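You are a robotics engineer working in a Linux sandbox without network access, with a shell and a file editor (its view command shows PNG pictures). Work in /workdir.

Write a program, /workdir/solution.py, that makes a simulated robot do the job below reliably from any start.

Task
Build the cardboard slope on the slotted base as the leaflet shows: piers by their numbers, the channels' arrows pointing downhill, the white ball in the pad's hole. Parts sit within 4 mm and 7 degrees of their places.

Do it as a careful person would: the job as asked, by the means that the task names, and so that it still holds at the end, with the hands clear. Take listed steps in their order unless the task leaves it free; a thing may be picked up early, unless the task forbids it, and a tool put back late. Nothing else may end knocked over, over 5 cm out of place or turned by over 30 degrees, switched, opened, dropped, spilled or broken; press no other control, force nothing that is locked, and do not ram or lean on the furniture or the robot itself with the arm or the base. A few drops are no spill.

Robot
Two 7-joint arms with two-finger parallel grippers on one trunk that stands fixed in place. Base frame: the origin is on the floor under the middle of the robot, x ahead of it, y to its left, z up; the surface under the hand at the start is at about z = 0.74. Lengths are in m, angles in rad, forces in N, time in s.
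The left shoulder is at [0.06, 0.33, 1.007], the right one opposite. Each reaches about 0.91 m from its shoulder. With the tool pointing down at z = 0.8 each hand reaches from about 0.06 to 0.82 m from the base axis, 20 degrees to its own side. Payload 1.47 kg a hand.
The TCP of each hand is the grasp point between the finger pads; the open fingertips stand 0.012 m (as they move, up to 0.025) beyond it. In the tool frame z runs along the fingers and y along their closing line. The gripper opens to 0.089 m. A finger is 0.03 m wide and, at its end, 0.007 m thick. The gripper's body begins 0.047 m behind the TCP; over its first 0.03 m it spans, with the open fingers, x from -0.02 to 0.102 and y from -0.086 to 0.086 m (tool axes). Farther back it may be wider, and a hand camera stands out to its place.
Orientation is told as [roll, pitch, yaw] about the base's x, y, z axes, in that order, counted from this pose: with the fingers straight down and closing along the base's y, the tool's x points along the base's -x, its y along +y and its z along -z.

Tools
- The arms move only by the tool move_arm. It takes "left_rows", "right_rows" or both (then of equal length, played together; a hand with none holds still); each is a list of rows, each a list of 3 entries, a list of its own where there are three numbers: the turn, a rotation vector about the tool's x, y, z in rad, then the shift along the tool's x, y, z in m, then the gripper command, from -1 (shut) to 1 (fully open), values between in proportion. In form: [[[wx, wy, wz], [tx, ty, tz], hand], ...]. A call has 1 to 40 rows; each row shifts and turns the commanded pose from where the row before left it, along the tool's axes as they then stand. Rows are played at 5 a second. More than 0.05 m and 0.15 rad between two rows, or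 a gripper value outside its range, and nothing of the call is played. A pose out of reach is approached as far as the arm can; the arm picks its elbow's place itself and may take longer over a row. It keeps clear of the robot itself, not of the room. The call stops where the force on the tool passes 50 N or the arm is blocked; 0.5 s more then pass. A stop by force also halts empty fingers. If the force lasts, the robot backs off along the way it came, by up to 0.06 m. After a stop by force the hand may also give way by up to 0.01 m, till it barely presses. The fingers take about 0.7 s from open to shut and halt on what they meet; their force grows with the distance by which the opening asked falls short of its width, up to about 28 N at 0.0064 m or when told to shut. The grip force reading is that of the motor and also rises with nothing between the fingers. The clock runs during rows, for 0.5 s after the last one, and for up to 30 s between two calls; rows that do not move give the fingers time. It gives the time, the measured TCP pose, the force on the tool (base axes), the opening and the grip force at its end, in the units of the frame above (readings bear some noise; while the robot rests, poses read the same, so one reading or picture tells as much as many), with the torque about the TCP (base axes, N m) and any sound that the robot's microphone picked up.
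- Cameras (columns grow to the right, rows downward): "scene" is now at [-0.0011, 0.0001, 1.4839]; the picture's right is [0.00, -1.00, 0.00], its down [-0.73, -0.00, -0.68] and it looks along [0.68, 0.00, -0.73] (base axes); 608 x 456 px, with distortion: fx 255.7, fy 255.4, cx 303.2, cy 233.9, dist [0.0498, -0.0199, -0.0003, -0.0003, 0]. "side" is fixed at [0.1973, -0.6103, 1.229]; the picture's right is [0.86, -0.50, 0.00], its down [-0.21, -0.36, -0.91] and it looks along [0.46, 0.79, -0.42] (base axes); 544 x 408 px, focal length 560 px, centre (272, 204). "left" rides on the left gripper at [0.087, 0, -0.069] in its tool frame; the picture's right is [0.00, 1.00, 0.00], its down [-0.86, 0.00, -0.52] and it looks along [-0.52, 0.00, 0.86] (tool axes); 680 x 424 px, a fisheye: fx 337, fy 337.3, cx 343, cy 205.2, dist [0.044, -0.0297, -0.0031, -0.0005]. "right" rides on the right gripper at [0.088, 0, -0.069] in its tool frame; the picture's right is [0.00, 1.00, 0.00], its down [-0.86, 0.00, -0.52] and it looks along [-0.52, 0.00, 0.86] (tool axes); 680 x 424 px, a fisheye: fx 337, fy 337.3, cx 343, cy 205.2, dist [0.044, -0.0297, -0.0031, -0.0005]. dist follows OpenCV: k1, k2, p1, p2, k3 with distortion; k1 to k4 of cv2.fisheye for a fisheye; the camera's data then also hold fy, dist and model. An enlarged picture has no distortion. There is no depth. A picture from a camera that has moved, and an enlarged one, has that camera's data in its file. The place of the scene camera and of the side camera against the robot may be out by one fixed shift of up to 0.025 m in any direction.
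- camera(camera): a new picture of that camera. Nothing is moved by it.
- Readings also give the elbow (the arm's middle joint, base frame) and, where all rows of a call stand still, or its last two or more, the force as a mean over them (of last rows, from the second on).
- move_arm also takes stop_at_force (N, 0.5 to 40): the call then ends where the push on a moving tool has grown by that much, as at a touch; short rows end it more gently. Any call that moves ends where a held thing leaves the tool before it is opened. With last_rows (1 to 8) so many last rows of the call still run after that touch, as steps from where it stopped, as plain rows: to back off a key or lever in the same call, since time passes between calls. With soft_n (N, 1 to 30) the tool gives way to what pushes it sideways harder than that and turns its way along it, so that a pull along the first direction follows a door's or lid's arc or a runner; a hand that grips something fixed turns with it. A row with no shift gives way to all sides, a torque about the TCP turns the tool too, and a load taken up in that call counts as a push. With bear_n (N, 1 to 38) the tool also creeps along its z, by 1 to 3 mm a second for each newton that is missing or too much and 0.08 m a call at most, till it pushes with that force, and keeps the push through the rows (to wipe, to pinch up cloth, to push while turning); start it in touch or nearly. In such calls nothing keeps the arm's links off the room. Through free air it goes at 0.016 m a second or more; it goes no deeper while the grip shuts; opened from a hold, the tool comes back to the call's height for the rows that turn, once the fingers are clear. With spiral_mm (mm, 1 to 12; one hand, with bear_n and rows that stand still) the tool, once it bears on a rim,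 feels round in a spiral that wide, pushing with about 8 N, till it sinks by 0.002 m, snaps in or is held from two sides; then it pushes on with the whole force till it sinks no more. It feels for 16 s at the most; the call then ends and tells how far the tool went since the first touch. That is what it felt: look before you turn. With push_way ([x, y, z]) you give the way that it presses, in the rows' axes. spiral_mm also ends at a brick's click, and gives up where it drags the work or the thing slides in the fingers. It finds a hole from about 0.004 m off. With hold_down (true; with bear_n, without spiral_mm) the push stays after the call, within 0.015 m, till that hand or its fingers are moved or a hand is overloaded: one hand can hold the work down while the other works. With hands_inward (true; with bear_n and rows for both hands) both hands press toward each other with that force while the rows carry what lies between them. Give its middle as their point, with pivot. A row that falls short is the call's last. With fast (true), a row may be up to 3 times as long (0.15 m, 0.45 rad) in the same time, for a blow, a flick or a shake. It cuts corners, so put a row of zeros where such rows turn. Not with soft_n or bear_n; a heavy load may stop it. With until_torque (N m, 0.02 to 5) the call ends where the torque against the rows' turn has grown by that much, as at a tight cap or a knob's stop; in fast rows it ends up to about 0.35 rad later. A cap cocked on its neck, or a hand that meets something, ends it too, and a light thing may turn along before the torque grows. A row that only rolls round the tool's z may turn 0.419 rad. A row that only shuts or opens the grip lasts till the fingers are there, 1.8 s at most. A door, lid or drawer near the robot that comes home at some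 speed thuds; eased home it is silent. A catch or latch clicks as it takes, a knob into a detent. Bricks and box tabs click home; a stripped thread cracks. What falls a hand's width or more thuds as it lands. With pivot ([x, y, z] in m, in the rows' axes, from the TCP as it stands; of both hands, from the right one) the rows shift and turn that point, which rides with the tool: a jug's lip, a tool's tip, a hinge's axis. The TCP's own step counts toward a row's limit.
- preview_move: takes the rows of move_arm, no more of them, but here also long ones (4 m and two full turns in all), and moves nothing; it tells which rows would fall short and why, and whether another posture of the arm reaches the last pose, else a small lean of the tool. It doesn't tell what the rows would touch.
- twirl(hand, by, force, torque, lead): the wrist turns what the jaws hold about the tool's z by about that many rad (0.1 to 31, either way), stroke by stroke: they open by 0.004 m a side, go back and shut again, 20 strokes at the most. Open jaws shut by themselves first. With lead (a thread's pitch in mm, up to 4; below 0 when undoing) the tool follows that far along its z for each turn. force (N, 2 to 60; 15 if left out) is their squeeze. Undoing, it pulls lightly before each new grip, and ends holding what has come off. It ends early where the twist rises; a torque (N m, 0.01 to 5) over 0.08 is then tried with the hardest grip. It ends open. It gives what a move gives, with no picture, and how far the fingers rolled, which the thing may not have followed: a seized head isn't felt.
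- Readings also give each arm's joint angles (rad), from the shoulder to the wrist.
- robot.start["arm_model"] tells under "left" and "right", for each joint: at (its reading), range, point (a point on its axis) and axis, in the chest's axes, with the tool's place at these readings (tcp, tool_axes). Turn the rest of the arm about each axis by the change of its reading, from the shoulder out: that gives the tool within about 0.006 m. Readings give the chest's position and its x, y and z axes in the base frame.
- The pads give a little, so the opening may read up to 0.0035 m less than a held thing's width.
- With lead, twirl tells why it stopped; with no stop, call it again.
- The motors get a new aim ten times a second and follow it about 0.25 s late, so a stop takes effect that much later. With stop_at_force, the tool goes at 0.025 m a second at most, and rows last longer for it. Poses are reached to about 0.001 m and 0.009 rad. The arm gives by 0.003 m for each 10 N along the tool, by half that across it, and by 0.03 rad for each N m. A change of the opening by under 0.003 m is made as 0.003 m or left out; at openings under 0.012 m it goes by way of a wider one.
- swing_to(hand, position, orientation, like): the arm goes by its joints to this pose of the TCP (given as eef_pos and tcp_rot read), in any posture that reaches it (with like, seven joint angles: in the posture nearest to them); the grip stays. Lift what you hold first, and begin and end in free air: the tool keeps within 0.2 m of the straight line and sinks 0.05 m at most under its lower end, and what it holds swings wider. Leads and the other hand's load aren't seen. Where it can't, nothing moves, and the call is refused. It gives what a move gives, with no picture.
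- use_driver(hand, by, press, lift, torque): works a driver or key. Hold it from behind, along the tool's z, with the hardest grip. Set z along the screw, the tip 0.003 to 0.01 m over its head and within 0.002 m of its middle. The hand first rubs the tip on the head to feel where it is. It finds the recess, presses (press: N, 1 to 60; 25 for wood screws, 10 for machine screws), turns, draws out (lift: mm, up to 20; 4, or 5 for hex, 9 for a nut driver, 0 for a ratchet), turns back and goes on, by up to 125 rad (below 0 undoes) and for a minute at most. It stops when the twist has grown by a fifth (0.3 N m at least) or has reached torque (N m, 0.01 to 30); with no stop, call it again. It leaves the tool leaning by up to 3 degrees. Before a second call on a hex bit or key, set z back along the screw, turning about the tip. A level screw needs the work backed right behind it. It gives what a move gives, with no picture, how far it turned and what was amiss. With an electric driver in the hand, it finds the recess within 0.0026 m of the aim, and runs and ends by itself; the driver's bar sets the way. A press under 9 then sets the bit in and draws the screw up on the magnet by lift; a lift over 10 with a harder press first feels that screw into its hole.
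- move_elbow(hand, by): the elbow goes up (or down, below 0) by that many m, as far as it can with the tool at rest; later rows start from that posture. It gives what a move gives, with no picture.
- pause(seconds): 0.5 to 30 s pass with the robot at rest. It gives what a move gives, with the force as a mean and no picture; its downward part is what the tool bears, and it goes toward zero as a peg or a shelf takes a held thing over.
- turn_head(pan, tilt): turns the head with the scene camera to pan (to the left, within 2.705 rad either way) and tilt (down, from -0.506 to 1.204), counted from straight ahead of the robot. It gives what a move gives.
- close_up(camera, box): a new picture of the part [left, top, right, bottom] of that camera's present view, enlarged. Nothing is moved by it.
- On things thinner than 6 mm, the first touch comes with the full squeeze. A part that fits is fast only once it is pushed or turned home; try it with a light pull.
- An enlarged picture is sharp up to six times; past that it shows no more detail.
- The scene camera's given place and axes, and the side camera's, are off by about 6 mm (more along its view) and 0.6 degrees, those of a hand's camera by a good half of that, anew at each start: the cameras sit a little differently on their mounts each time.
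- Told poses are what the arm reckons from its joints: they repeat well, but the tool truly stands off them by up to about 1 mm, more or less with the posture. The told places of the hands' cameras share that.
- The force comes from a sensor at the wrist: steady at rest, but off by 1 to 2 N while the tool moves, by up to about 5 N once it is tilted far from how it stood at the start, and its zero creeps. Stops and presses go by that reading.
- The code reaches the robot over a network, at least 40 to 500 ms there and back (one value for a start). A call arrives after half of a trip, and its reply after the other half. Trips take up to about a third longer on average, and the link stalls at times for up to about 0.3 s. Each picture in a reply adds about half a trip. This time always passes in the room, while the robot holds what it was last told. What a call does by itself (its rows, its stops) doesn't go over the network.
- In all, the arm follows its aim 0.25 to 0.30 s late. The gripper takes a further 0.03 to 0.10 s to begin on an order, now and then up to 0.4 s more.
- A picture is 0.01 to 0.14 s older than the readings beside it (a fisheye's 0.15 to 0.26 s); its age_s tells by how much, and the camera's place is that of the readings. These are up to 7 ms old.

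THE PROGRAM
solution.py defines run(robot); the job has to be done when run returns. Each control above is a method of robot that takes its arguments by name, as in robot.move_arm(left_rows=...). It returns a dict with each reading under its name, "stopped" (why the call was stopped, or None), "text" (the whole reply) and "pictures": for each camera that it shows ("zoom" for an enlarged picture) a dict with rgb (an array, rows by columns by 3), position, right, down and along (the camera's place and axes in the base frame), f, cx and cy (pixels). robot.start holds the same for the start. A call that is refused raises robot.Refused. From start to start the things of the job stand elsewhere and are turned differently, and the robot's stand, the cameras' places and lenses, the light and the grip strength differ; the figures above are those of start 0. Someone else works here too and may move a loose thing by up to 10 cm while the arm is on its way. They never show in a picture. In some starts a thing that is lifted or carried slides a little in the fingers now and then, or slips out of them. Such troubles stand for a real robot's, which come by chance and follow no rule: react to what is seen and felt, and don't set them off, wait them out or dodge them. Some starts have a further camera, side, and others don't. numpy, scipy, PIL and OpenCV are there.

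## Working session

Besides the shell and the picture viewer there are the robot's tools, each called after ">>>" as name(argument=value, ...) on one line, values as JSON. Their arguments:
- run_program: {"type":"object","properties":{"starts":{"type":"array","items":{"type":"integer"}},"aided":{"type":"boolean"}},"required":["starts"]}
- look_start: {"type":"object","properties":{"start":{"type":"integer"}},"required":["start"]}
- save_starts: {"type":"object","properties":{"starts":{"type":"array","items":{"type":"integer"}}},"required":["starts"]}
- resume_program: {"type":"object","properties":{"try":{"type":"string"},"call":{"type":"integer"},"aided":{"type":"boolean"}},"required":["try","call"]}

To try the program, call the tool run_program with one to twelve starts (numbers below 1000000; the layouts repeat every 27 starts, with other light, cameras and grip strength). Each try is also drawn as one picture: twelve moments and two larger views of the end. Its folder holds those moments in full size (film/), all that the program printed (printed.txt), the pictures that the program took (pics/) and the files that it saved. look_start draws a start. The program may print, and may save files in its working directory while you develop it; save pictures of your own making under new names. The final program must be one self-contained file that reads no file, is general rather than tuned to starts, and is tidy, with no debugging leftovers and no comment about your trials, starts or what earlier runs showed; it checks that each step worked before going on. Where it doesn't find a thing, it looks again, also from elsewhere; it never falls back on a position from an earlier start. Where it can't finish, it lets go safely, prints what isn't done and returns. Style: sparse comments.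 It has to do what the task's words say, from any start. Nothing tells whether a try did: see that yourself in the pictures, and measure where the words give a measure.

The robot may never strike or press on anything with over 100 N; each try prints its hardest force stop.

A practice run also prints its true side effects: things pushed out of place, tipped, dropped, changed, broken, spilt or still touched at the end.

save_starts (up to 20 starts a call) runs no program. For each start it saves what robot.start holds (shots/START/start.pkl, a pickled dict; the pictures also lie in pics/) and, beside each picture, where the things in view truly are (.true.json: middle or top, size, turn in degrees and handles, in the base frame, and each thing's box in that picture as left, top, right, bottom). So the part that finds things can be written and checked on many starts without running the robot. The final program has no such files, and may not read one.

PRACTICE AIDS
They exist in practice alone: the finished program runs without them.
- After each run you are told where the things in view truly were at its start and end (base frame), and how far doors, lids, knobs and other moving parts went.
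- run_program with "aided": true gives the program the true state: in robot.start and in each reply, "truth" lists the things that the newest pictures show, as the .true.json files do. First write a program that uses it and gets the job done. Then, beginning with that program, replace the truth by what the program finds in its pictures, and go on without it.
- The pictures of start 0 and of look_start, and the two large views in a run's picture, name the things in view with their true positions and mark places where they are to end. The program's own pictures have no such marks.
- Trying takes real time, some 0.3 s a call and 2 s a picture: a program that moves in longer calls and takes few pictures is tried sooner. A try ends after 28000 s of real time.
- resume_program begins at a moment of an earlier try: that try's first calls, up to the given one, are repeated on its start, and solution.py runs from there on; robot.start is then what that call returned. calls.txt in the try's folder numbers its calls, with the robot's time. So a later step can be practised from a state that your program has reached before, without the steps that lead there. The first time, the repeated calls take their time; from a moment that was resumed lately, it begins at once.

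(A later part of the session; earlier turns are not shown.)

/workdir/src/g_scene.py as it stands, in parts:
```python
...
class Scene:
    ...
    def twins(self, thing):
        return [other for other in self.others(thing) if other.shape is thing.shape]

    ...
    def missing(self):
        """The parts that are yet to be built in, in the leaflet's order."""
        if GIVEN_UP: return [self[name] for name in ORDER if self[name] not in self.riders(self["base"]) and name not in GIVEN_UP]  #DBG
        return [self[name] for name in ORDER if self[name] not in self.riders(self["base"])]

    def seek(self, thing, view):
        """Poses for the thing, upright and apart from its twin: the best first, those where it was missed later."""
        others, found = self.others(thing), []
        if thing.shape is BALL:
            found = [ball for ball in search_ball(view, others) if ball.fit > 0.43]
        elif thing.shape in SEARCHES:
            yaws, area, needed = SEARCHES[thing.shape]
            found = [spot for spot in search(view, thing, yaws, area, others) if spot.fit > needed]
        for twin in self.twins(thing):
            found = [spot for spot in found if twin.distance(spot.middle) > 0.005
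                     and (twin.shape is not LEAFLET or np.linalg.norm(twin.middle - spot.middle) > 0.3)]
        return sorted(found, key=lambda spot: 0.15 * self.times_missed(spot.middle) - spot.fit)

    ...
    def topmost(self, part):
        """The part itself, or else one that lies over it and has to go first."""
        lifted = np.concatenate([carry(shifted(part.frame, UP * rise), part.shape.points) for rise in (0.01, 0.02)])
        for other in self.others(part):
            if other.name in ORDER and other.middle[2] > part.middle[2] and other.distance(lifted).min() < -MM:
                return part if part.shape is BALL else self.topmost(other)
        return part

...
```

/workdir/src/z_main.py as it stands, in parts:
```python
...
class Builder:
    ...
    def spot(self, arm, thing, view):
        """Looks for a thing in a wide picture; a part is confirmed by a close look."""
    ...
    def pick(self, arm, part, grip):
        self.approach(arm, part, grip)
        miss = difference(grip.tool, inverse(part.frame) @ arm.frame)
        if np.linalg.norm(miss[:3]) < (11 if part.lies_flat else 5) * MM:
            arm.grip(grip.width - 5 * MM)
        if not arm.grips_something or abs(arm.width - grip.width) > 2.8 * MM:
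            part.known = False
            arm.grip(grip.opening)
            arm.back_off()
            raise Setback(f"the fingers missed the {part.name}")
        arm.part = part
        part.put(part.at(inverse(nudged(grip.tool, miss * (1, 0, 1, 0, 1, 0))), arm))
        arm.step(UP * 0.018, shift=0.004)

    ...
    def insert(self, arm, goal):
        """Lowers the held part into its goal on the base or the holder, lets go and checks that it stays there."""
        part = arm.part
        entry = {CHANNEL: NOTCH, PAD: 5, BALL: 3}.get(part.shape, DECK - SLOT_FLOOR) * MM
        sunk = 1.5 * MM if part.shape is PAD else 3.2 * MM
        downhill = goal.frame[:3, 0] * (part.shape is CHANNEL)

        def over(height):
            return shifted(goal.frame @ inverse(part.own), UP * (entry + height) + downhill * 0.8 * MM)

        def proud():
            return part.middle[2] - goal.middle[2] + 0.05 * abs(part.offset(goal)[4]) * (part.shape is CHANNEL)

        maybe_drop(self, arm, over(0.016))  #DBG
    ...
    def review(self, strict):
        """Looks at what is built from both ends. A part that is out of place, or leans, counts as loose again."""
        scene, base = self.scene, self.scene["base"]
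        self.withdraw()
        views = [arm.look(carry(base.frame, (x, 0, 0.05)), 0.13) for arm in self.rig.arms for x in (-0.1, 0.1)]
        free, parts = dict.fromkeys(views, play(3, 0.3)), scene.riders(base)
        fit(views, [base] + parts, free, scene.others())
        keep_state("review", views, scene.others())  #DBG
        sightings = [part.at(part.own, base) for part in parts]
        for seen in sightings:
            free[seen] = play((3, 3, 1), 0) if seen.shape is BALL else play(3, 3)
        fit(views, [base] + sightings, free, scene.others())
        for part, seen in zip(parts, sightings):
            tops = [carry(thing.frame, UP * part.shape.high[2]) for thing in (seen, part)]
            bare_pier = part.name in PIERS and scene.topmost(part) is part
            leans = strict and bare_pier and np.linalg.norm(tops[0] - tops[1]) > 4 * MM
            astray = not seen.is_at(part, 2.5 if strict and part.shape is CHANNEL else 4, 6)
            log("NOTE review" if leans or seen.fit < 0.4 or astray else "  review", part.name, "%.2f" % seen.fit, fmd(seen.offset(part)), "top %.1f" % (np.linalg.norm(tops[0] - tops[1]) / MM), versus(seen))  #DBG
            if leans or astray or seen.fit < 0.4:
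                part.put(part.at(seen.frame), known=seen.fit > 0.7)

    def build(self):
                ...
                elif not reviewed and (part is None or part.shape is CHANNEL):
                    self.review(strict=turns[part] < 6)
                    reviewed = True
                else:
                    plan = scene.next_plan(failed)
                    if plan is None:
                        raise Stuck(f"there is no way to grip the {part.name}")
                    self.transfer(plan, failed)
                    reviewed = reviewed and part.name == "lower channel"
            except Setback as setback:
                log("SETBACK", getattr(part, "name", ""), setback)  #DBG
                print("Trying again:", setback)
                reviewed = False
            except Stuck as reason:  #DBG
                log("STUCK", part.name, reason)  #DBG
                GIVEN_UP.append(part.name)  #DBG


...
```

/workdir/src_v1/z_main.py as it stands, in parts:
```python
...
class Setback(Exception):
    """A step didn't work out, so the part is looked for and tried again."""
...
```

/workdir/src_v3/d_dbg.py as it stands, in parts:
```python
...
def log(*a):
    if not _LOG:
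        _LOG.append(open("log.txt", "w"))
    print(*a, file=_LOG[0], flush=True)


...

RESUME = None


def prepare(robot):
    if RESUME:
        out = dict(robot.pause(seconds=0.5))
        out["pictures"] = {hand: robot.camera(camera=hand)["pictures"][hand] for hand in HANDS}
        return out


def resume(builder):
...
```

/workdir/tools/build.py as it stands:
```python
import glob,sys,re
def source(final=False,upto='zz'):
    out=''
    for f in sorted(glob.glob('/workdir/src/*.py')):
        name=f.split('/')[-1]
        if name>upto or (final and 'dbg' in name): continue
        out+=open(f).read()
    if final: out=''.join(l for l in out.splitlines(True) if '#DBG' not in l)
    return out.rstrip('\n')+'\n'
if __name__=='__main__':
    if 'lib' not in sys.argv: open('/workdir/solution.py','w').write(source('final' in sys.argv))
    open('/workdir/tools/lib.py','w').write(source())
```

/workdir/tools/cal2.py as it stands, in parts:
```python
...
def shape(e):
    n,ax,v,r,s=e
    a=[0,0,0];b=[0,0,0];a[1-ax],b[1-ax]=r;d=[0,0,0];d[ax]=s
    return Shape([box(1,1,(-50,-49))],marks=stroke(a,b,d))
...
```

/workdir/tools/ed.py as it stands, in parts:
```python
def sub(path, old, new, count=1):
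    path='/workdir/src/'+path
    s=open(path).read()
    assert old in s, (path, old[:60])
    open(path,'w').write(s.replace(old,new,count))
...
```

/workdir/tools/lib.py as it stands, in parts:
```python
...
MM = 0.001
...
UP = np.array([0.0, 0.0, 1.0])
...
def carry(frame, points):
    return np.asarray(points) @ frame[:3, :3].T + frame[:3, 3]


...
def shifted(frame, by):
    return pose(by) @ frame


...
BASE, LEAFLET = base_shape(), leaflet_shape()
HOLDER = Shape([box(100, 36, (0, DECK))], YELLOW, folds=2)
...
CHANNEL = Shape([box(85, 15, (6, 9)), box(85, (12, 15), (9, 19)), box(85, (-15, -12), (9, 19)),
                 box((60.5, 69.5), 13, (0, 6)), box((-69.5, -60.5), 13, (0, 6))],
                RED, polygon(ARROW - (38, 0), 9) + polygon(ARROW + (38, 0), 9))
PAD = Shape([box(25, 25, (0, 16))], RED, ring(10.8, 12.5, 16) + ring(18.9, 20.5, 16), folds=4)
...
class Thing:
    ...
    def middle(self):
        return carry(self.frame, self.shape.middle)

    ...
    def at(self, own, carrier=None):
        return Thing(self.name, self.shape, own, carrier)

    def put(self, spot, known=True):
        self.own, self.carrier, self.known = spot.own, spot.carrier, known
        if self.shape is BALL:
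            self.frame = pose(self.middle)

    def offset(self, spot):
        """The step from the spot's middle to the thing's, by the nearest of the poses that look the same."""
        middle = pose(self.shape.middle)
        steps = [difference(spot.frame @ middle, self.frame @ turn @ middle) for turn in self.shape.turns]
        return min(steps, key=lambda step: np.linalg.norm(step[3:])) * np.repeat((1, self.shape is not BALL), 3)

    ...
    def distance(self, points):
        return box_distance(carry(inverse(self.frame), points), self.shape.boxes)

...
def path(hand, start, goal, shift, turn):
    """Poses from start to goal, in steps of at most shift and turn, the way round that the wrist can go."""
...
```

```bash
cd /workdir; cat src/c_vision.py src/c_wfind.py
```

```text
ON_TABLE = play((10, 10, 0), (0, 0, 10))
LOOSE = play((10, 10, 0.5), (0.3, 0.3, 10))
MOUNT_PLAY = play((4, 4, 6), 0.5)
POSE_PLAY = play(0.6, 0.1)
FINE = (3, 2, 1.5, 1.0)
COARSE = (6, 4, 2.5, 1.5, 1.0)


class Lens:
    """What is learnt about one camera: how it truly sits on its mount, and its colour cast."""

    def __init__(self):
        self.frame = np.eye(4)
        self.gains = None


class View:
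    """A picture with its camera, as maps of lightness and colour. Brown tells cardboard from wood."""

    def __init__(self, picture, lens, screens=()):
        self.lens, self.screens = lens, screens
        axes = np.array([picture[key] for key in ("right", "down", "along")], float).T
        self.told = pose(picture["position"], Rotation.from_matrix(axes).as_matrix())
        self.frame = np.eye(4)
        self.focal = np.array([picture["f"], picture.get("fy", picture["f"])])
        self.centre = np.array([picture["cx"], picture["cy"]]) - 0.5
        self.model, self.dist = picture.get("model"), picture.get("dist")
        rgb = cv2.GaussianBlur(np.asarray(picture["rgb"], np.float32), (0, 0), 0.7)
        self.size = np.array(rgb.shape[1::-1])
        if lens.gains is None:
            lit = rgb[(rgb.min(2) > 30) & (rgb.max(2) < 240)]
            lens.gains = 1 / np.median(lit / lit.mean(1, keepdims=True), 0)
        r, g, b = cv2.split((rgb * lens.gains).astype(np.float32))
        floor = 0.12 * np.percentile(g, 70)
        light = np.log((r + g + b) / 3 + floor)
        red, yellow = (r - g) / (r + g + floor), (g - b) / (g + b + floor)
        self.tones = [light, red, yellow, red - 0.4 * yellow, light, light]
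        self.rgb = picture["rgb"]  #DBG

    @property
    def camera(self):
        return self.told @ self.lens.frame @ self.frame

    @property
    def eye(self):
        return self.camera[:3, 3]

    def pixels(self, local):
        x, y, z = local[..., 0], local[..., 1], local[..., 2]
        if self.model == "fisheye":
            radius = np.hypot(x, y) + 1e-12
            angle = np.minimum(np.arctan2(radius, z), 1.4)
            scale = angle * np.polyval(np.r_[self.dist[::-1], 1], angle ** 2) / radius
        else:
            scale = 1 / np.maximum(z, 1e-3)
            if self.model:
                square = np.minimum((x * x + y * y) * scale ** 2, 3)
                scale = scale * (1 + square * (self.dist[0] + square * self.dist[1]))
        return np.stack([x * scale, y * scale], -1) * self.focal + self.centre

    def project(self, points):
        return self.pixels(carry(inverse(self.camera), points))

    def holds(self, pixels, margin=2):
        inside = ((pixels > margin) & (pixels < self.size - 1 - margin)).all(-1)
        if self.model == "fisheye":
            inside &= np.linalg.norm((pixels - self.centre) / self.focal, axis=-1) < 1.0
        return inside

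    def read(self, tone, pixels):
        where = pixels.reshape(len(pixels), -1, 2).astype(np.float32)
        values = cv2.remap(self.tones[tone], where, None, cv2.INTER_LINEAR, borderMode=cv2.BORDER_REPLICATE)
        return values.reshape(pixels.shape[:-1])

    def sample(self, image, points):
        """A map of the picture's size, read at a grid of points; 0 outside it."""
        return cv2.remap(image, self.project(points).astype(np.float32), None, cv2.INTER_LINEAR)

    def shows(self, points, things=()):
        """Which points lie in the picture, hidden neither by the grippers nor by the things."""
        shown = self.holds(self.project(points), 4)
        for frame, boxes in self.screens:
            shown &= first_hit(carry(inverse(frame), self.eye), carry(inverse(frame), points), boxes) > 1
        for thing in things:
            shown &= thing.hits(self.eye, points) > 0.985
        return shown

    def mask(self, things):
        """The pixels that the things cover."""
        mask = np.zeros(self.size[::-1], np.uint8)
        for thing in things:
            for corners in thing.shape.corners:
                sections = np.linspace(corners[:4], corners[4:], 2 + int(np.ptp(corners[:, 0]) / 0.05))
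                pixels = np.clip(self.project(carry(thing.frame, sections)), -3000, 3000)
                for piece in np.concatenate([pixels[:-1], pixels[1:]], 1):
                    cv2.fillConvexPoly(mask, cv2.convexHull(np.round(piece * 4).astype(np.int32)), 1, shift=2)
        return mask


def visible_edges(view, thing, scene):
    """The thing's edge samples that should show in the view, in its own axes."""
    eye = carry(inverse(thing.frame), view.eye)
    rows = thing.shape.edges(eye)
    rows = rows[view.holds(view.project(carry(thing.frame, rows[:, :3])), 4)]
    outside, inside = (carry(thing.frame, rows[:, :3] + by * MM * across(rows, eye)) for by in (1.5, -1.5))
    others = [other for other in scene if other.name != thing.name]
    keep = view.shows(outside, others) & view.shows(inside, others)
    for other in others:
        if other.shape.tone == RED:
            keep &= ~np.isin(rows[:, 9], (RED, YELLOW, BROWN)) | np.isinf(other.hits(view.eye, outside))
        elif other.shape is HOLDER:
            rows[(rows[:, 9] == RED) & np.isfinite(other.hits(view.eye, outside)), 9] = BROWN
    return rows[keep]


# By tone: the least step that makes an edge, and how unsure its place is, in pixels and in metres.
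STEP_NEEDED = np.array([0.07, 0.035, 0.04, 0.014, 0.07, 0.045])
EDGE_BLUR = np.array([0.45, 0.7, 0.7, 0.8, 0.45, 0.45])
EDGE_DOUBT = np.array([0.2, 0.25, 0.55, 0.3, 0.9, 0.2]) * MM


class Match:
    """Edge samples of one thing in one view, and where the picture shows them."""

    def __init__(self, view, thing, rows, span):
        self.view, self.thing, self.points = view, thing, rows[:, :3]
        world, turn = carry(thing.frame, self.points), thing.frame[:3, :3].T
        pixels = view.project(world)
        tangent = unit(view.project(world + 1e-4 * rows[:, 3:6] @ turn) - pixels)
        normal = tangent[:, ::-1] * (1, -1)
        falling = view.project(world + 1e-4 * rows[:, 6:9] @ turn) - pixels
        self.normal = normal * np.sign((normal * falling).sum(1))[:, None]
        scale = view.focal[0] / np.linalg.norm(world - view.eye, axis=1)
        tones = rows[:, 9].astype(int)
        self.noise = np.maximum(EDGE_BLUR[tones], EDGE_DOUBT[tones] * scale)
        step = np.maximum(0.5, span * scale / 10)
        offsets, aside = np.arange(-13, 14), np.linspace(-1, 1, 5)
        reach = np.maximum(1.0, 0.9 * MM * scale)
        grid = (pixels[:, None, None] + (step[:, None] * self.normal)[:, None, None] * offsets[:, None, None]
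                + (reach[:, None] * tangent)[:, None, None] * aside[:, None])
        profile = np.zeros(grid.shape[:2])
        for tone in set(tones):
            profile[tones == tone] = view.read(tone, grid[tones == tone]).mean(2)
        grey = np.isin(tones, (LIGHT, BEVEL))
        profile[grey] = np.exp(profile[grey] - profile[grey].mean(1, keepdims=True))
        drop = (profile[:, :-4] + profile[:, 1:-3] - profile[:, 3:-1] - profile[:, 4:]) / 2
        drop[tones == EITHER] = np.abs(drop[tones == EITHER])
        inner = drop[:, 1:-1]
        peaks = (inner >= drop[:, :-2]) & (inner >= drop[:, 2:]) & (inner > STEP_NEEDED[tones, None])
        spread = (offsets[3:-3] * (step / np.maximum(span * scale, 1.5))[:, None]) ** 2
        best = (np.where(peaks, np.sqrt(np.abs(inner)), 0) * np.exp(-spread)).argmax(1)
        index = np.arange(len(best))
        before, peak, after = (drop[index, best + k] for k in range(3))
        fine = np.clip((before - after) / (2 * np.minimum(before - 2 * peak + after, -1e-6)), -0.5, 0.5)
        self.found = peaks[index, best]
        self.seen = pixels + ((best - 10 + fine) * step)[:, None] * self.normal
        self.slack = np.maximum(self.noise * 2, span * scale * 0.35)

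    def errors(self):
        return ((self.view.project(carry(self.thing.frame, self.points)) - self.seen) * self.normal).sum(1)

    def agreeing(self):
        return self.found & (np.abs(self.errors()) < 3 * self.noise)

    def slopes(self, mover):
        """How the errors change with a step of the mover in its own axes; None if it has no part in them."""
        if mover is self.view or mover is self.view.lens:
            frame, sign = self.view.camera, -1
        elif mover is self.thing or mover is self.thing.carrier:
            frame, sign = mover.frame, 1
        else:
            return None
        world = carry(self.thing.frame, self.points)
        moved = self.view.project(world + 1e-5 * frame[:3, :3].T[:, None]) - self.view.project(world)
        pull = (moved * self.normal).sum(2).T / 1e-5
        return sign * np.c_[pull, np.cross(carry(inverse(frame), world), pull)]


def fit(views, things, free, others=(), spans=COARSE):
    """Moves the free things, views and lenses, each within its play, till the things' edges lie on the pictures'.

    Each thing's fit becomes the share of its visible edges that the pictures confirm. Where too few are visible,
    a known thing has the benefit of the doubt."""
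    origins = [getattr(mover, "own", np.eye(4)) for mover in free]
    scale = np.concatenate(list(free.values()))
    names = {thing.name for thing in things}
    scene = list(things) + [other for other in others if other.name not in names]
    matches = []
    for span in spans:
        pairs = [(view, thing, visible_edges(view, thing, scene)) for view in views for thing in things]
        matches = [Match(*pair, span * MM) for pair in pairs if len(pair[2]) > 3]
        slopes = [np.hstack([np.zeros((len(match.points), 6)) if part is None else part
                             for part in map(match.slopes, free)]) * scale for match in matches]
        for _ in range(3):
            moved = np.concatenate([difference(origin, getattr(mover, "own", mover.frame))
                                    for origin, mover in zip(origins, free)])
            normal, side = np.eye(len(scale)), -moved / np.where(scale > 0, scale, np.inf)
            for match, rows in zip(matches, slopes):
                errors = match.errors()
                weights = 0.25 * match.found / (match.noise * (1 + (errors / match.slack) ** 2)) ** 2
                normal += rows.T @ (rows * weights[:, None])
                side -= rows.T @ (weights * errors)
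            for mover, step in zip(free, (np.linalg.solve(normal, side) * scale).reshape(-1, 6)):
                mover.frame = nudged(mover.frame, step)
    for thing in things:
        verdicts = [verdict for match in matches if match.thing is thing for verdict in match.agreeing()]
        thing.fit = np.mean(verdicts + [thing.known] * max(thing.shape.enough - len(verdicts), 0))
    return matches


CELL = 2 * MM
BENCH = np.array([(0.36, -0.60), (0.96, 0.50)])


def about(point, radius):
    return np.array([point[:2] - radius, point[:2] + radius])


def table_grid(area, z):
    x, y = np.meshgrid(*(np.arange(low, high, CELL) for low, high in area.T), indexing="ij")
    return np.stack([x, y, np.full_like(x, TABLE + z)], -1)


def falls(view, tone, area, z):
    """For eight directions, maps of the level at height z that tell where the tone falls that way."""
    pixels = view.project(table_grid(area, z))
    level = view.read(tone, pixels)
    slope = np.stack([cv2.Sobel(level, cv2.CV_32F, 0, 1), cv2.Sobel(level, cv2.CV_32F, 1, 0)], -1) / 4
    size = np.linalg.norm(slope, axis=-1, keepdims=True)
    slope *= view.holds(pixels, 4)[..., None] * size / (size ** 2 + (1.5 * STEP_NEEDED[tone]) ** 2)
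    ways = np.float32([(np.cos(angle), np.sin(angle)) for angle in np.arange(8) * 45 * DEG])
    return np.array([cv2.dilate(np.maximum(-slope @ way, 0) ** 2, np.ones((2, 2))) for way in ways])


def propose(view, shape, yaws, area, count):
    """The likeliest poses of the shape, upright on the table, with its origin in the area."""
    above = np.array([0.01, -0.02, 2.0])
    rows = shape.edges(above)
    rows = rows[::max(1, len(rows) // 90)]
    places, ways = rows[:, :3], across(rows, above)
    border = int(np.linalg.norm(places[:, :2], axis=1).max() / CELL) + 2
    wider = area + np.array([[-border], [border]]) * CELL
    maps, layers = {}, []
    for z, tone in zip(np.round(places[:, 2] / (3 * MM)) * 3 * MM, rows[:, 9].astype(int)):
        if (tone, z) not in maps:
            maps[tone, z] = falls(view, tone, wider, z)
            if tone in (RED, YELLOW):
                maps[tone, z] = np.maximum(maps[tone, z], falls(view, tone, wider, min(z, 3 * MM)))
        layers.append(maps[tone, z])
    grid = table_grid(area - CELL / 2, 0)
    size = np.minimum(np.array(layers[0].shape[1:]) - 2 * border, grid.shape[:2])
    best, best_yaw = np.zeros(size, np.float32), np.zeros(size)
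    for yaw in yaws:
        cells = np.round(places @ rot(UP * yaw).T / CELL).astype(int) + border
        sides = np.round((np.arctan2(ways[:, 1], ways[:, 0]) + yaw) / (45 * DEG)).astype(int) % 8
        score = np.zeros(size, np.float32)
        for layer, side, (i, j, _) in zip(layers, sides, cells):
            score += layer[side, i:i + size[0], j:j + size[1]]
        best_yaw[score > best] = yaw
        best = np.maximum(best, score)
    frames, grid = [], grid[:size[0], :size[1]]
    for _ in range(count):
        cell = np.unravel_index(best.argmax(), best.shape)
        frames.append(flat(*grid[cell][:2], best_yaw[cell]))
        local = carry(inverse(frames[-1]), grid[..., :2] @ np.eye(2, 3) + UP * carry(frames[-1], shape.middle)[2])
        best[box_distance(local, np.array([[shape.low, shape.high]])) < 8 * MM] = 0
    return frames


def search(view, thing, yaws, area, others):
    """Poses of a thing that stands upright on the table."""
    found = [thing.at(frame) for frame in propose(view, thing.shape, np.arange(*yaws) * DEG, area, 3)]
    for candidate in found:
        refit([view], candidate, LOOSE, others)
    return found


def fit_mount(views, base):
    """Fits the base, and the way that the views' camera sits on its mount."""
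    base.frame = flat(*base.frame[:2, 3], yaw_of(base.frame))
    free = {base: ON_TABLE, views[0].lens: MOUNT_PLAY, **dict.fromkeys(views, POSE_PLAY)}
    for _ in range(3):
        for view in views:
            seen = propose(view, BASE, yaw_of(base.frame) + np.arange(-3, 4) * DEG, about(base.middle, 0.03), 1)[0]
            view.frame = view.frame @ inverse(view.camera) @ base.frame @ inverse(seen) @ view.camera
            fit([view], [base], {view: play(12, 1.5)}, spans=(7, 5, 3, 2))
        fit(views, [base], free, spans=(4,) + FINE)
        if base.fit > 0.92:
            return


def refit(views, thing, slack, others, spans=COARSE):
    """Fits one thing, within a play in the table's axes; a channel is turned to match its arrows."""
    tray = thing.at(pose(thing.middle))
    rider = thing.at(inverse(tray.frame) @ thing.frame, tray)
    rider.known = thing.known
    fit(views, [rider], {tray: slack}, others, spans)
    if thing.shape is CHANNEL and sum(arrow_contrast(view, rider, others) for view in views) < -0.04:
        rider.own = rider.own @ pose(axes=rot(UP * np.pi))
        fit(views, [rider], {tray: slack}, others, FINE)
    thing.frame, thing.fit = rider.frame, rider.fit


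def fit_slid(views, part, hold, others):
    """Fits a held part from poses in which it has slid or swivelled in the fingers; keeps a clearly better one."""
    closing, pads = np.abs(hold[1, :3]) > 0.7, pose(UP * 0.015)
    slack = play(np.where(closing, 1.5, 5), np.where(closing, 6, 2) * (part.shape is not BALL))
    down = unit(-part.carrier.frame[2, :3] * (1, 0, 1))
    for way, turn in itertools.product((0, 4, 8, 13), signed(0, 9)):
        other = part.at(pads @ pose(down * way * MM, rot((0, turn * DEG, 0))) @ inverse(pads) @ hold, part.carrier)
        fit(views, [other], {other: slack}, others)
        if other.fit > part.fit + 0.07:
            part.own, part.fit = other.own, other.fit


def arrow_contrast(view, channel, others=()):
    """Above zero if the arrows point along the channel's x, below if they point the other way."""
    tones = []
    for points in (BARBS * (-1, 1, 1), BARBS):
        points = carry(channel.frame, points)
        shown = view.shows(points, [channel] + [other for other in others if other.name != channel.name])
        if shown.sum() < 3:
            return 0.0
        tones.append(view.read(LIGHT, view.project(points[shown])).mean())
    return tones[0] - tones[1]


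def looks_white(view, ball, others):
    """Whether the ball's face is even, pale, and lighter than what lies round it."""
    angles = np.arange(24)[:, None] * 15 * DEG
    first = unit(np.cross(view.eye - ball.middle, (1, 0, 0)))
    rim = BALL.radius * (np.cos(angles) * first + np.sin(angles) * unit(np.cross(view.eye - ball.middle, first)))
    face = ball.middle + np.concatenate([rim * share for share in (0.1, 0.3, 0.5)])
    around = ball.middle + np.concatenate([rim * share for share in (1.6, 2)])
    face = face[view.shows(face, [other for other in others if other.name != ball.name])]
    around = around[view.shows(around)]
    if len(face) < 20 or len(around) < 10:
        return False
    light, red, yellow = (view.read(tone, view.project(face)) for tone in (LIGHT, RED, YELLOW))
    beside = np.median(view.read(LIGHT, view.project(around)))
    pale = np.median(red) < 0.08 and np.median(yellow) < 0.11
    return pale and np.ptp(light) < 0.6 and np.percentile(light, 80) > beside


def pale_spots(view, grid):
    """For a level grid, how much lighter than its surroundings a pale spot of the ball's size is."""
    pixels = view.project(grid)
    light, red, yellow = (view.read(tone, pixels) for tone in (LIGHT, RED, YELLOW))
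    offsets = np.round([(8 * np.cos(angle), 8 * np.sin(angle)) for angle in np.arange(12) * 30 * DEG]).astype(int)
    around = np.sort([np.roll(cv2.blur(light, (2, 2)), offset, (0, 1)) for offset in offsets], 0)[-3]
    pale = cv2.blur(np.maximum(red, yellow * 0.7), (3, 3)) < 0.08
    inner = cv2.erode(cv2.blur(light, (3, 3)), np.ones((2, 2)))
    return np.where(pale & view.holds(pixels, 8), inner - around, -1)


def search_ball(view, others):
    """White balls on the table, the base, the holder or the pad."""
    found = []
    for level, count in ((0, 6), (DECK, 9), (DECK + 16, 11)):
        grid = table_grid(BENCH, (level + 12) * MM)
        score = pale_spots(view, grid)
        if level:
            floors = [other.distance(grid - 12 * MM * UP) for other in others if other.shape in (BASE, HOLDER, PAD)]
            score[np.min(floors, 0) > MM] = -1
        while len(found) < count and score.max() > -0.05:
            spot = grid[np.unravel_index(score.argmax(), score.shape)]
            score[np.linalg.norm(grid - spot, axis=-1) < 14 * MM] = -1
            if view.shows(spot[None], others)[0] and all(other.distance(spot) > 6 * MM for other in others):
                found.append(Thing("ball", BALL, flat(*spot[:2], 0, TABLE + (level + BALL_RADIUS) * MM)))
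                refit([view], found[-1], play((5, 5, 0), 0), others, (4, 2.5, 1.5))
    return [ball for ball in found if looks_white(view, ball, others)]


def clutter_map(views, things):
    """Points of the table where every view that shows them has colour or edges that the things don't explain."""
    grid = table_grid(BENCH, 8 * MM)
    votes, looks = np.zeros((2, *grid.shape[:2]))
    for view in views:
        pixels = view.project(grid)
        light, red, yellow = (view.read(tone, pixels) for tone in (LIGHT, RED, YELLOW))
        known = cv2.remap(view.mask(things), pixels.astype(np.float32), None, cv2.INTER_NEAREST)
        open_table = view.shows(grid.reshape(-1, 3)).reshape(known.shape) & (cv2.dilate(known, np.ones((9, 9))) == 0)
        odd = (cv2.morphologyEx(light, cv2.MORPH_GRADIENT, np.ones((3, 3))) > 0.2) | (np.hypot(red, yellow) > 0.12)
        votes += open_table & (cv2.dilate(np.uint8(odd & open_table), np.ones((3, 3))) > 0)
        looks += open_table
    taken = cv2.morphologyEx(np.uint8((votes == looks) & (looks > 0)), cv2.MORPH_OPEN, np.ones((3, 3)))
    return grid[::2, ::2][taken[::2, ::2] > 0]


def sort_cards(views, holder):
    """The slots of the cards in the holder, in the order whose outlines best cover the pictures' cardboard."""
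    choices = [[Thing(name, CARDS[name], slot, holder) for name in CARDS] for slot in HOLDER_SLOTS]
    orders = list(itertools.permutations(range(len(CARDS))))
    scores = np.zeros(len(orders))
    for view in views:
        masks = np.array([[view.mask([card]) for card in row] for row in choices], bool)
        doubtful = masks.any((0, 1)) & ~masks.all(1).any(0)
        if doubtful.sum() < 100:
            continue
        card_tone = np.percentile(view.tones[RED][masks.all(1).any(0)], 70)
        limit = card_tone * np.where(view.mask([holder])[doubtful], 0.62, 0.4)
        evidence = np.clip((view.tones[RED][doubtful] - limit) / (0.15 * card_tone), -1, 1)
        masks = masks[:, :, doubtful]
        scores += [evidence[masks[range(len(order)), order].any(0)].sum() for order in orders]
    log("order", np.sort(scores)[::-1][:4].round())  #DBG
    return [row[k] for row, k in zip(choices, orders[scores.argmax()])]


def stray_cardboard(view, others):
    """By pixel: 1 for cardboard that is none of the known things, -1 for anything else, 0 on known cardboard."""
    known = cv2.dilate(view.mask([other for other in others if other.shape.tone == RED]), np.ones((9, 9)))
    evidence = np.clip((view.tones[BROWN] - 0.06) / 0.014, -1, 1)
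    return np.float32(np.where(known, np.minimum(evidence, 0), evidence))


def stray_spots(view, others, last):
    """Where on the table such cardboard shows, the nearest to the last place first."""
    grid = table_grid(BENCH, 10 * MM)
    evidence = stray_cardboard(view, others)
    evidence[view.mask([other for other in others if other.shape is LEAFLET]) > 0] = -1
    level = cv2.blur(view.sample(evidence, grid), (7, 7))
    count, labels = cv2.connectedComponents(np.uint8(level > 0.5))
    return sorted((grid[labels == k].mean(0) for k in range(1, count)), key=lambda spot: np.linalg.norm(spot - last))


def outline_scores(views, maps, halves, places, turns):
    """How much stray cardboard a box covers in the pictures at each of its poses, less what lies just round it."""
    scores = np.zeros(len(places))
    for size, weight in ((halves, 2), (halves + 4 * MM, -1)):
        counts = np.maximum(np.round(size / (6 * MM)).astype(int), 1)
        for axis in range(3):
            ticks = [(-1, 1) if k == axis else (np.arange(n) * 2 + 1) / n - 1 for k, n in enumerate(counts)]
            points = places[:, None] + (np.array(list(itertools.product(*ticks))) * size) @ turns.transpose(0, 2, 1)
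            for view, evidence in zip(views, maps):
                facing = np.abs((turns[:, :, axis] * unit(places - view.eye)).sum(1))
                scores += weight * view.sample(evidence, points).mean(1) * facing * size.prod() / size[axis]
    sunk = np.maximum(TABLE - places[:, 2] + np.abs(turns[:, 2]) @ halves, 0)
    return scores / (halves.prod() / halves.min()) - sunk / 0.01


def rough_poses(views, maps, shape, point):
    """Poses of the shape's box near the point whose outlines match the stray cardboard, by a random search."""
    random, halves = np.random.default_rng(0), shape.high - shape.middle
    places = random.uniform((-0.16, -0.16, 0), (0.16, 0.16, 0.12), (300, 300, 3)) + (*point[:2], TABLE)
    votes = sum(view.sample(evidence, places) for view, evidence in zip(views, maps))
    places = places[votes > len(views) / 2]
    if not len(places):
        return []
    places = places[random.integers(len(places), size=1500)]
    turns = Rotation.from_quat(random.normal(size=(len(places), 4))).as_matrix()
    scores = outline_scores(views, maps, halves, places, turns)
    for scale, count in zip(np.geomspace(1, 0.08, 60), np.geomspace(500, 60, 60).astype(int)):
        best = np.argsort(-scores)[:count]
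        places, turns, scores = places[best], turns[best], scores[best]
        steps = random.normal(size=(count, 6)) * play(10, 20) * scale * (random.random((count, 6)) < 0.5)
        trial = places + np.einsum("nij,nj->ni", turns, steps[:, :3]), turns @ rot(steps[:, 3:])
        trial_scores = outline_scores(views, maps, halves, *trial)
        better = trial_scores > scores
        places[better], turns[better], scores[better] = trial[0][better], trial[1][better], trial_scores[better]
    chosen = []
    for k in np.argsort(-scores):
        if all(np.linalg.norm(places[k] - places[j]) > 0.012 or np.abs(np.diag(turns[k].T @ turns[j])).min() < 0.96
               for j in chosen):
            chosen.append(k)
    return [pose(places[k], turns[k]) @ pose(-shape.middle) for k in chosen[:3]]


def covered(view, evidence, thing, others):
    """The evidence at the pixels of an enlarged picture where the thing shows."""
    pixels = np.argwhere(view.mask([thing])[::2, ::2])[:, ::-1] * 2
    rays = carry(view.camera, np.c_[(pixels - view.centre) / view.focal, np.ones(len(pixels))])
    depths = np.minimum(thing.hits(view.eye, rays), 1)[:, None]
    shown = view.shows(view.eye + (rays - view.eye) * depths, [other for other in others if other.shape is not LEAFLET])
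    return evidence[pixels[shown, 1], pixels[shown, 0]]


def flips(shape):
    """The turns of a shape after which its outline is much the same."""
    centre = pose(shape.middle + UP * 3 * MM * (shape is CHANNEL))
    step = 90 if abs(np.diff(shape.high - shape.low)[1]) < 12 * MM else 180
    return [centre @ pose(axes=rot((angle * DEG, 0, 0))) @ inverse(centre) for angle in range(0, 360, step)]


def search_fallen(views, part, others, point, guesses):
    """The likeliest pose of a cardboard part that may lie anyhow near the point."""
    shape, maps, ranks = part.shape, [stray_cardboard(view, others) for view in views], {}

    def best_with(frames):
        for thing in map(part.at, frames):
            refit(views, thing, play(6, 8), others)
            evidence = np.concatenate([covered(*pair, thing, others) for pair in zip(views, maps)] + [[-1]])
            thing.fit *= np.clip(min(evidence[evidence != 0].mean() + 0.3, 4 * evidence.mean()), 0, 1)
            ranks[thing] = evidence.sum() * (thing.fit + 0.3) * (1 + 0.04 * thing.frame[2, 2])
            thing.rank = ranks[thing]  #DBG
        search_fallen.ranks = sorted(ranks, key=ranks.get, reverse=True)  #DBG
        return max(ranks, key=ranks.get)

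    frames = rough_poses(views, [cv2.GaussianBlur(evidence, (0, 0), 2) for evidence in maps], shape, point)
    best = best_with(guesses + [frame @ flip for frame in frames for flip in flips(shape)])
    return best_with([best.frame @ flip @ pose(axes=rot(UP * yaw)) for flip in flips(shape) for yaw in (0, np.pi)])
```

```bash
cd /workdir; cp -r src src_v4; cat tools/ed.py; python - <<'E'
import sys; sys.path.insert(0,'tools')
from ed import sub
sub('g_scene.py','''        lifted = np.concatenate([carry(shifted(part.frame, UP * rise), part.shape.points) for rise in (0.01, 0.02)])
''','''        lifted = np.concatenate([carry(part.frame, part.shape.points) + UP * rise * MM for rise in range(6, 25)])
''')
sub('g_scene.py','''        for twin in self.twins(thing):
            found = [spot for spot in found if twin.distance(spot.middle) > 0.005
                     and (twin.shape is not LEAFLET or np.linalg.norm(twin.middle - spot.middle) > 0.3)]
''','''        for other in [other for other in others if other.shape in (thing.shape, BASE, HOLDER)]:
            found = [spot for spot in found if other.distance(spot.middle) > 0.005
                     and (other.shape is not LEAFLET or np.linalg.norm(other.middle - spot.middle) > 0.3)]
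''')
sub('g_scene.py','''upright and apart from its twin: the best first, those where it was missed later."""''','''upright and where there is room: the best first, those where it was missed later."""''')
sub('z_main.py','''        sunk = 1.5 * MM if part.shape is PAD else 3.2 * MM
''','''        sunk = 2.2 * MM if part.shape is PAD else 3.2 * MM
        levers = {CHANNEL: (0, 0.05), PAD: (0.025, 0.025)}.get(part.shape, (0, 0))
''')
sub('z_main.py','''            return part.middle[2] - goal.middle[2] + 0.05 * abs(part.offset(goal)[4]) * (part.shape is CHANNEL)
''','''            return part.middle[2] - goal.middle[2] + np.dot(levers, np.abs(part.offset(goal)[3:5]))
''')
sub('z_main.py','''            part.known = False
            raise Setback(f"the {part.name} didn't stay in its place")
''','''            part.put(part.at(part.frame), known=part.fit > 0.85)
            raise Setback(f"the {part.name} didn't stay in its place")
''')
sub('z_main.py','''2.5 if strict and part.shape is CHANNEL else 4, 6)
''','''3 if strict and part.shape is CHANNEL else 4, 6)
            astray = astray or forced(part, scene)  #DBG
''')
sub('z_main.py','''                    reviewed = reviewed and part.name == "lower channel"
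''','''                    reviewed = False
''')
sub('d_dbg.py','''RESUME = None
''','''RESUME = None
FORCE = ["lower channel"]


def forced(part, scene):
    if part.name in FORCE and not scene.missing():
        FORCE.remove(part.name)
        log("NOTE forced", part.name)
        return True
''')
E
python - <<'E'
import re,glob,numpy as np
rows=[]
for d in sorted(glob.glob('/workdir/runs/04[0235]_*')):
    cur=False
    for l in open(d+'/log.txt'):
        if l.startswith('=='): cur=l.startswith('== pad') and 'to base' in l
        m=re.match(r'  (down|SPIRAL) \[([^\]]*)\] \[([^\]]*)\]',l)
        if m and cur:
            v=np.array(m.group(2).split(),float); w=np.array(m.group(3).split(),float)
            rows.append((m.group(1),round(v[2],1),round(v[2]+25*np.radians(abs(w[:2]).sum()),1)))
print(sorted(rows,key=lambda r:r[2]))
E
```

```text
def sub(path, old, new, count=1):
    path='/workdir/src/'+path
    s=open(path).read()
    assert old in s, (path, old[:60])
    open(path,'w').write(s.replace(old,new,count))
def between(path, a, b, new):
    path='/workdir/src/'+path
    s=open(path).read()
    i=s.index(a); j=s.index(b,i) if b else len(s)
    open(path,'w').write(s[:i]+new+s[j:])
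[('SPIRAL', np.float64(-4.2), np.float64(-3.9)), ('SPIRAL', np.float64(-3.6), np.float64(-3.5)), ('SPIRAL', np.float64(-3.6), np.float64(-3.4)), ('SPIRAL', np.float64(-3.4), np.float64(-3.2)), ('SPIRAL', np.float64(-3.3), np.float64(-3.2)), ('SPIRAL', np.float64(-3.4), np.float64(-3.1)), ('SPIRAL', np.float64(-3.6), np.float64(-3.0)), ('SPIRAL', np.float64(-3.1), np.float64(-3.0)), ('SPIRAL', np.float64(-3.6), np.float64(-2.8)), ('SPIRAL', np.float64(-3.1), np.float64(-2.8)), ('SPIRAL', np.float64(-3.0), np.float64(-2.7)), ('SPIRAL', np.float64(-3.2), np.float64(-2.7)), ('SPIRAL', np.float64(-2.4), np.float64(-2.3)), ('SPIRAL', np.float64(-2.8), np.float64(-2.2)), ('SPIRAL', np.float64(-2.6), np.float64(-2.1)), ('SPIRAL', np.float64(-2.7), np.float64(-2.0)), ('SPIRAL', np.float64(-2.4), np.float64(-1.9)), ('SPIRAL', np.float64(-2.3), np.float64(-1.9)), ('SPIRAL', np.float64(-2.3), np.float64(-1.8)), ('SPIRAL', np.float64(-1.8), np.float64(-1.7)), ('down', np.float64(-1.9), np.float64(-1.6)), ('SPIRAL', np.float64(-1.8), np.float64(-1.6)), ('SPIRAL', np.float64(-1.9), np.float64(-1.5)), ('SPIRAL', np.float64(-2.0), np.float64(-1.5)), ('SPIRAL', np.float64(-1.9), np.float64(-1.4)), ('SPIRAL', np.float64(-2.0), np.float64(-1.4)), ('down', np.float64(-1.5), np.float64(-1.3)), ('SPIRAL', np.float64(-1.8), np.float64(-1.3)), ('SPIRAL', np.float64(-1.0), np.float64(-0.8)), ('down', np.float64(-1.1), np.float64(-0.8)), ('SPIRAL', np.float64(-0.8), np.float64(-0.5)), ('down', np.float64(-0.4), np.float64(-0.4)), ('down', np.float64(-0.3), np.float64(-0.3)), ('SPIRAL', np.float64(-1.6), np.float64(-0.3)), ('SPIRAL', np.float64(-0.7), np.float64(-0.3)), ('SPIRAL', np.float64(-0.6), np.float64(-0.3)), ('SPIRAL', np.float64(-0.4), np.float64(-0.1)), ('down', np.float64(-0.2), np.float64(-0.1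)), ('down', np.float64(-0.1), np.float64(-0.1)), ('SPIRAL', np.float64(-0.3), np.float64(0.0)), ('down', np.float64(-0.1), np.float64(-0.0)), ('down', np.float64(-0.1), np.float64(0.1)), ('down', np.float64(-0.1), np.float64(0.2)), ('down', np.float64(-0.1), np.float64(0.2)), ('SPIRAL', np.float64(-0.1), np.float64(0.2)), ('SPIRAL', np.float64(0.1), np.float64(0.4)), ('down', np.float64(0.4), np.float64(0.6)), ('down', np.float64(1.3), np.float64(1.4)), ('down', np.float64(1.7), np.float64(1.8)), ('down', np.float64(1.8), np.float64(1.9)), ('down', np.float64(1.9), np.float64(1.9)), ('down', np.float64(2.0), np.float64(2.1)), ('down', np.float64(2.0), np.float64(2.2)), ('down', np.float64(2.2), np.float64(2.3)), ('down', np.float64(2.3), np.float64(2.4)), ('down', np.float64(2.4), np.float64(2.5)), ('down', np.float64(2.5), np.float64(2.6)), ('down', np.float64(2.5), np.float64(2.6)), ('down', np.float64(2.6), np.float64(2.6)), ('down', np.float64(2.3), np.float64(2.6)), ('down', np.float64(2.6), np.float64(2.7)), ('down', np.float64(2.7), np.float64(2.7)), ('down', np.float64(2.6), np.float64(2.7)), ('down', np.float64(2.6), np.float64(2.9)), ('down', np.float64(2.7), np.float64(2.9)), ('down', np.float64(2.9), np.float64(3.0)), ('down', np.float64(2.7), np.float64(3.0)), ('down', np.float64(2.8), np.float64(3.1)), ('down', np.float64(3.1), np.float64(3.1)), ('down', np.float64(3.0), np.float64(3.2)), ('down', np.float64(3.1), np.float64(3.3)), ('down', np.float64(3.1), np.float64(3.3)), ('down', np.float64(3.1), np.float64(3.3)), ('down', np.float64(3.2), np.float64(3.4)), ('down', np.float64(3.3), np.float64(3.4)), ('down', np.float64(3.2), np.float64(3.4)), ('down', np.float64(3.2), np.float64(3.4)), ('down', np.float64(3.2), np.float64(3.5)), ('down', np.float64(3.3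), np.float64(3.5)), ('down', np.float64(3.3), np.float64(3.6)), ('down', np.float64(3.8), np.float64(3.9)), ('down', np.float64(3.6), np.float64(3.9)), ('down', np.float64(4.5), np.float64(4.5))]
```

```bash
cd /workdir; python - <<'E'
import re,glob,numpy as np
rows=[]
for d in sorted(glob.glob('/workdir/runs/04[0235]_*')):
    cur=False; sp=False; after=0
    for l in open(d+'/log.txt'):
        if l.startswith('=='): cur=l.startswith('== pad') and 'to base' in l; sp=False
        if 'SPIRAL' in l: sp=True
        m=re.match(r'  inspect pad .* dev \[([^\]]*)\] \[([^\]]*)\]',l)
        if m and cur and sp:
            sp=False
            v=np.array(m.group(1).split(),float); w=np.array(m.group(2).split(),float)
            rows.append((d[-12:],float(v[2]),round(float(v[2]+25*np.radians(abs(w[:2]).sum())),1), w))
for r in sorted(rows,key=lambda r:r[2]): print(r)
E
```

```text
('/042_start68', -1.8, -1.6, array([0.2, 0.2, 0.3]))
('045_start106', -1.7, -1.6, array([0.1, 0.2, 0. ]))
('/040_start53', -1.6, -1.5, array([-0.1, -0.1, -1.6]))
('/040_start59', -1.7, -1.5, array([ 0.3, -0.1,  1.6]))
('/040_start60', -1.7, -1.4, array([-0.4, -0.4, -0.9]))
('/045_start98', -1.5, -1.3, array([ 0.4, -0.1,  0.3]))
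('/040_start50', -1.4, -1.2, array([-0.2, -0.2,  0.6]))
('/040_start71', -1.5, -1.1, array([ 0.6, -0.3, -1.3]))
('043_start105', -1.2, -0.8, array([ 0.1, -0.8,  1.7]))
('/043_start76', -0.9, -0.8, array([-0. , -0.3,  0.2]))
('/042_start64', -0.6, -0.5, array([ 0.2, -0.1,  1.7]))
('/043_start84', -1.1, -0.5, array([-0.5, -0.8,  0.5]))
('/040_start56', -0.6, -0.4, array([ 0.4, -0.1, -0.3]))
('/040_start58', -0.4, -0.4, array([0. , 0. , 0.1]))
('/040_start57', -0.4, -0.2, array([-0. , -0.5, -0. ]))
('045_start102', -0.4, -0.2, array([ 0.1, -0.4, -0.1]))
('/045_start99', -0.5, -0.2, array([-0.4,  0.2,  1. ]))
('/042_start63', -0.1, -0.1, array([ 0. ,  0.1, -0.8]))
('/042_start70', -0.3, -0.1, array([ 0. , -0.4,  0.2]))
('/042_start72', -0.4, -0.1, array([ 0.1, -0.5, -0.8]))
('/043_start79', -0.4, -0.1, array([-0.1, -0.6,  0.1]))
('/043_start82', -0.1, -0.0, array([-0.1, -0.1,  0.2]))
('045_start104', -0.2, 0.0, array([-0.2, -0.3, -0.9]))
('045_start108', -0.3, 0.0, array([-0.1, -0.6,  0.3]))
('/042_start66', -0.2, 0.2, array([-0.2, -0.7,  0.6]))
('/043_start74', -0.1, 0.5, array([-0.4, -0.9, -0.1]))
('/042_start61', 0.2, 0.8, array([ 1.4, -0. ,  0.2]))
('/043_start85', 0.1, 0.8, array([-0.7, -0.9, -0.1]))
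('045_start110', 0.2, 0.9, array([ 0.1, -1.4,  0.5]))
('/040_start52', 0.1, 1.1, array([-0.9, -1.3,  0.2]))
('/043_start81', 0.2, 1.1, array([-0.8, -1.3,  0. ]))
('/040_start55', 0.1, 1.3, array([ 2.8, -0. ,  0.6]))
('/043_start83', 0.3, 1.3, array([-1.1, -1.1, -0.5]))
('045_start100', 1.3, 3.4, array([-0. ,  4.9,  1.1]))
('/042_start67', -1.8, 4.0, array([ -0.2, -13.1,  -0. ]))
```

```bash
cd /workdir; python - <<'E'
import sys; sys.path.insert(0,'tools')
from ed import sub
sub('z_main.py','sunk = 2.2 * MM if','sunk = 1.5 * MM if')
E
grep -n "inspect pad\|SPIRAL\|SETBACK" runs/042_start67/log.txt | cut -c1-200 | head; python tools/build.py
```

```text
78:  SPIRAL [-0.6 -0.5 -0.6] [-0.2  0.4  0.4]
150:  SPIRAL [ 0.2 -0.6 -0.4] [-0.2 -0.7  0.8]
189:  SPIRAL [0.1 0.2 1.5] [ 0.1 -0.4 -0.3]
217:  inspect pad base 1.00 [ 0.3 -0.9 -0.5] [0. 0. 0.] part 0.96 [-0.2  0.6 -1.6] [-0.  -0.2  1.1] dev [ 0.5  2.2 20.7] [-0.2 -0.8  0.3] vs truth [ 0.1 -0.4  0.2]
220:  inspect pad base 1.00 [ 0.1 -0.4  0.3] [0. 0. 0.] part 0.90 [ 0.2 -0.1  0.8] [ 0.1  0.1 -0.3] dev [-0.4  1.7  7.5] [-0.  -0.4 -0.5] vs truth [-0.  -1.  -0.2]
228:  SPIRAL [ 0.5  0.5 -3.6] [-0.1 -0.2  0.4]
231:  inspect pad base 0.98 [ 0.3 -0.1  0. ] [0.  0.  0.1] part 0.47 [ 0.9 -0.5  1.7] [ -0.1 -12.9  -0.4] dev [-0.2  0.5 -1.8] [ -0.2 -13.1  -0. ] vs truth [-0.4 -0.  -2.8]
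235:  inspect pad base 0.98 [ 0.4 -0.2 -0.3] [ 0.  0. -0.] part 1.00 [-0.1  0.2  0.2] [ 0.  -0.5 -0.1] dev [-0.2  0.1  0.2] [ 0.  -0.5 -0.1] vs truth [-0.3 -1.1 -0.1]
```

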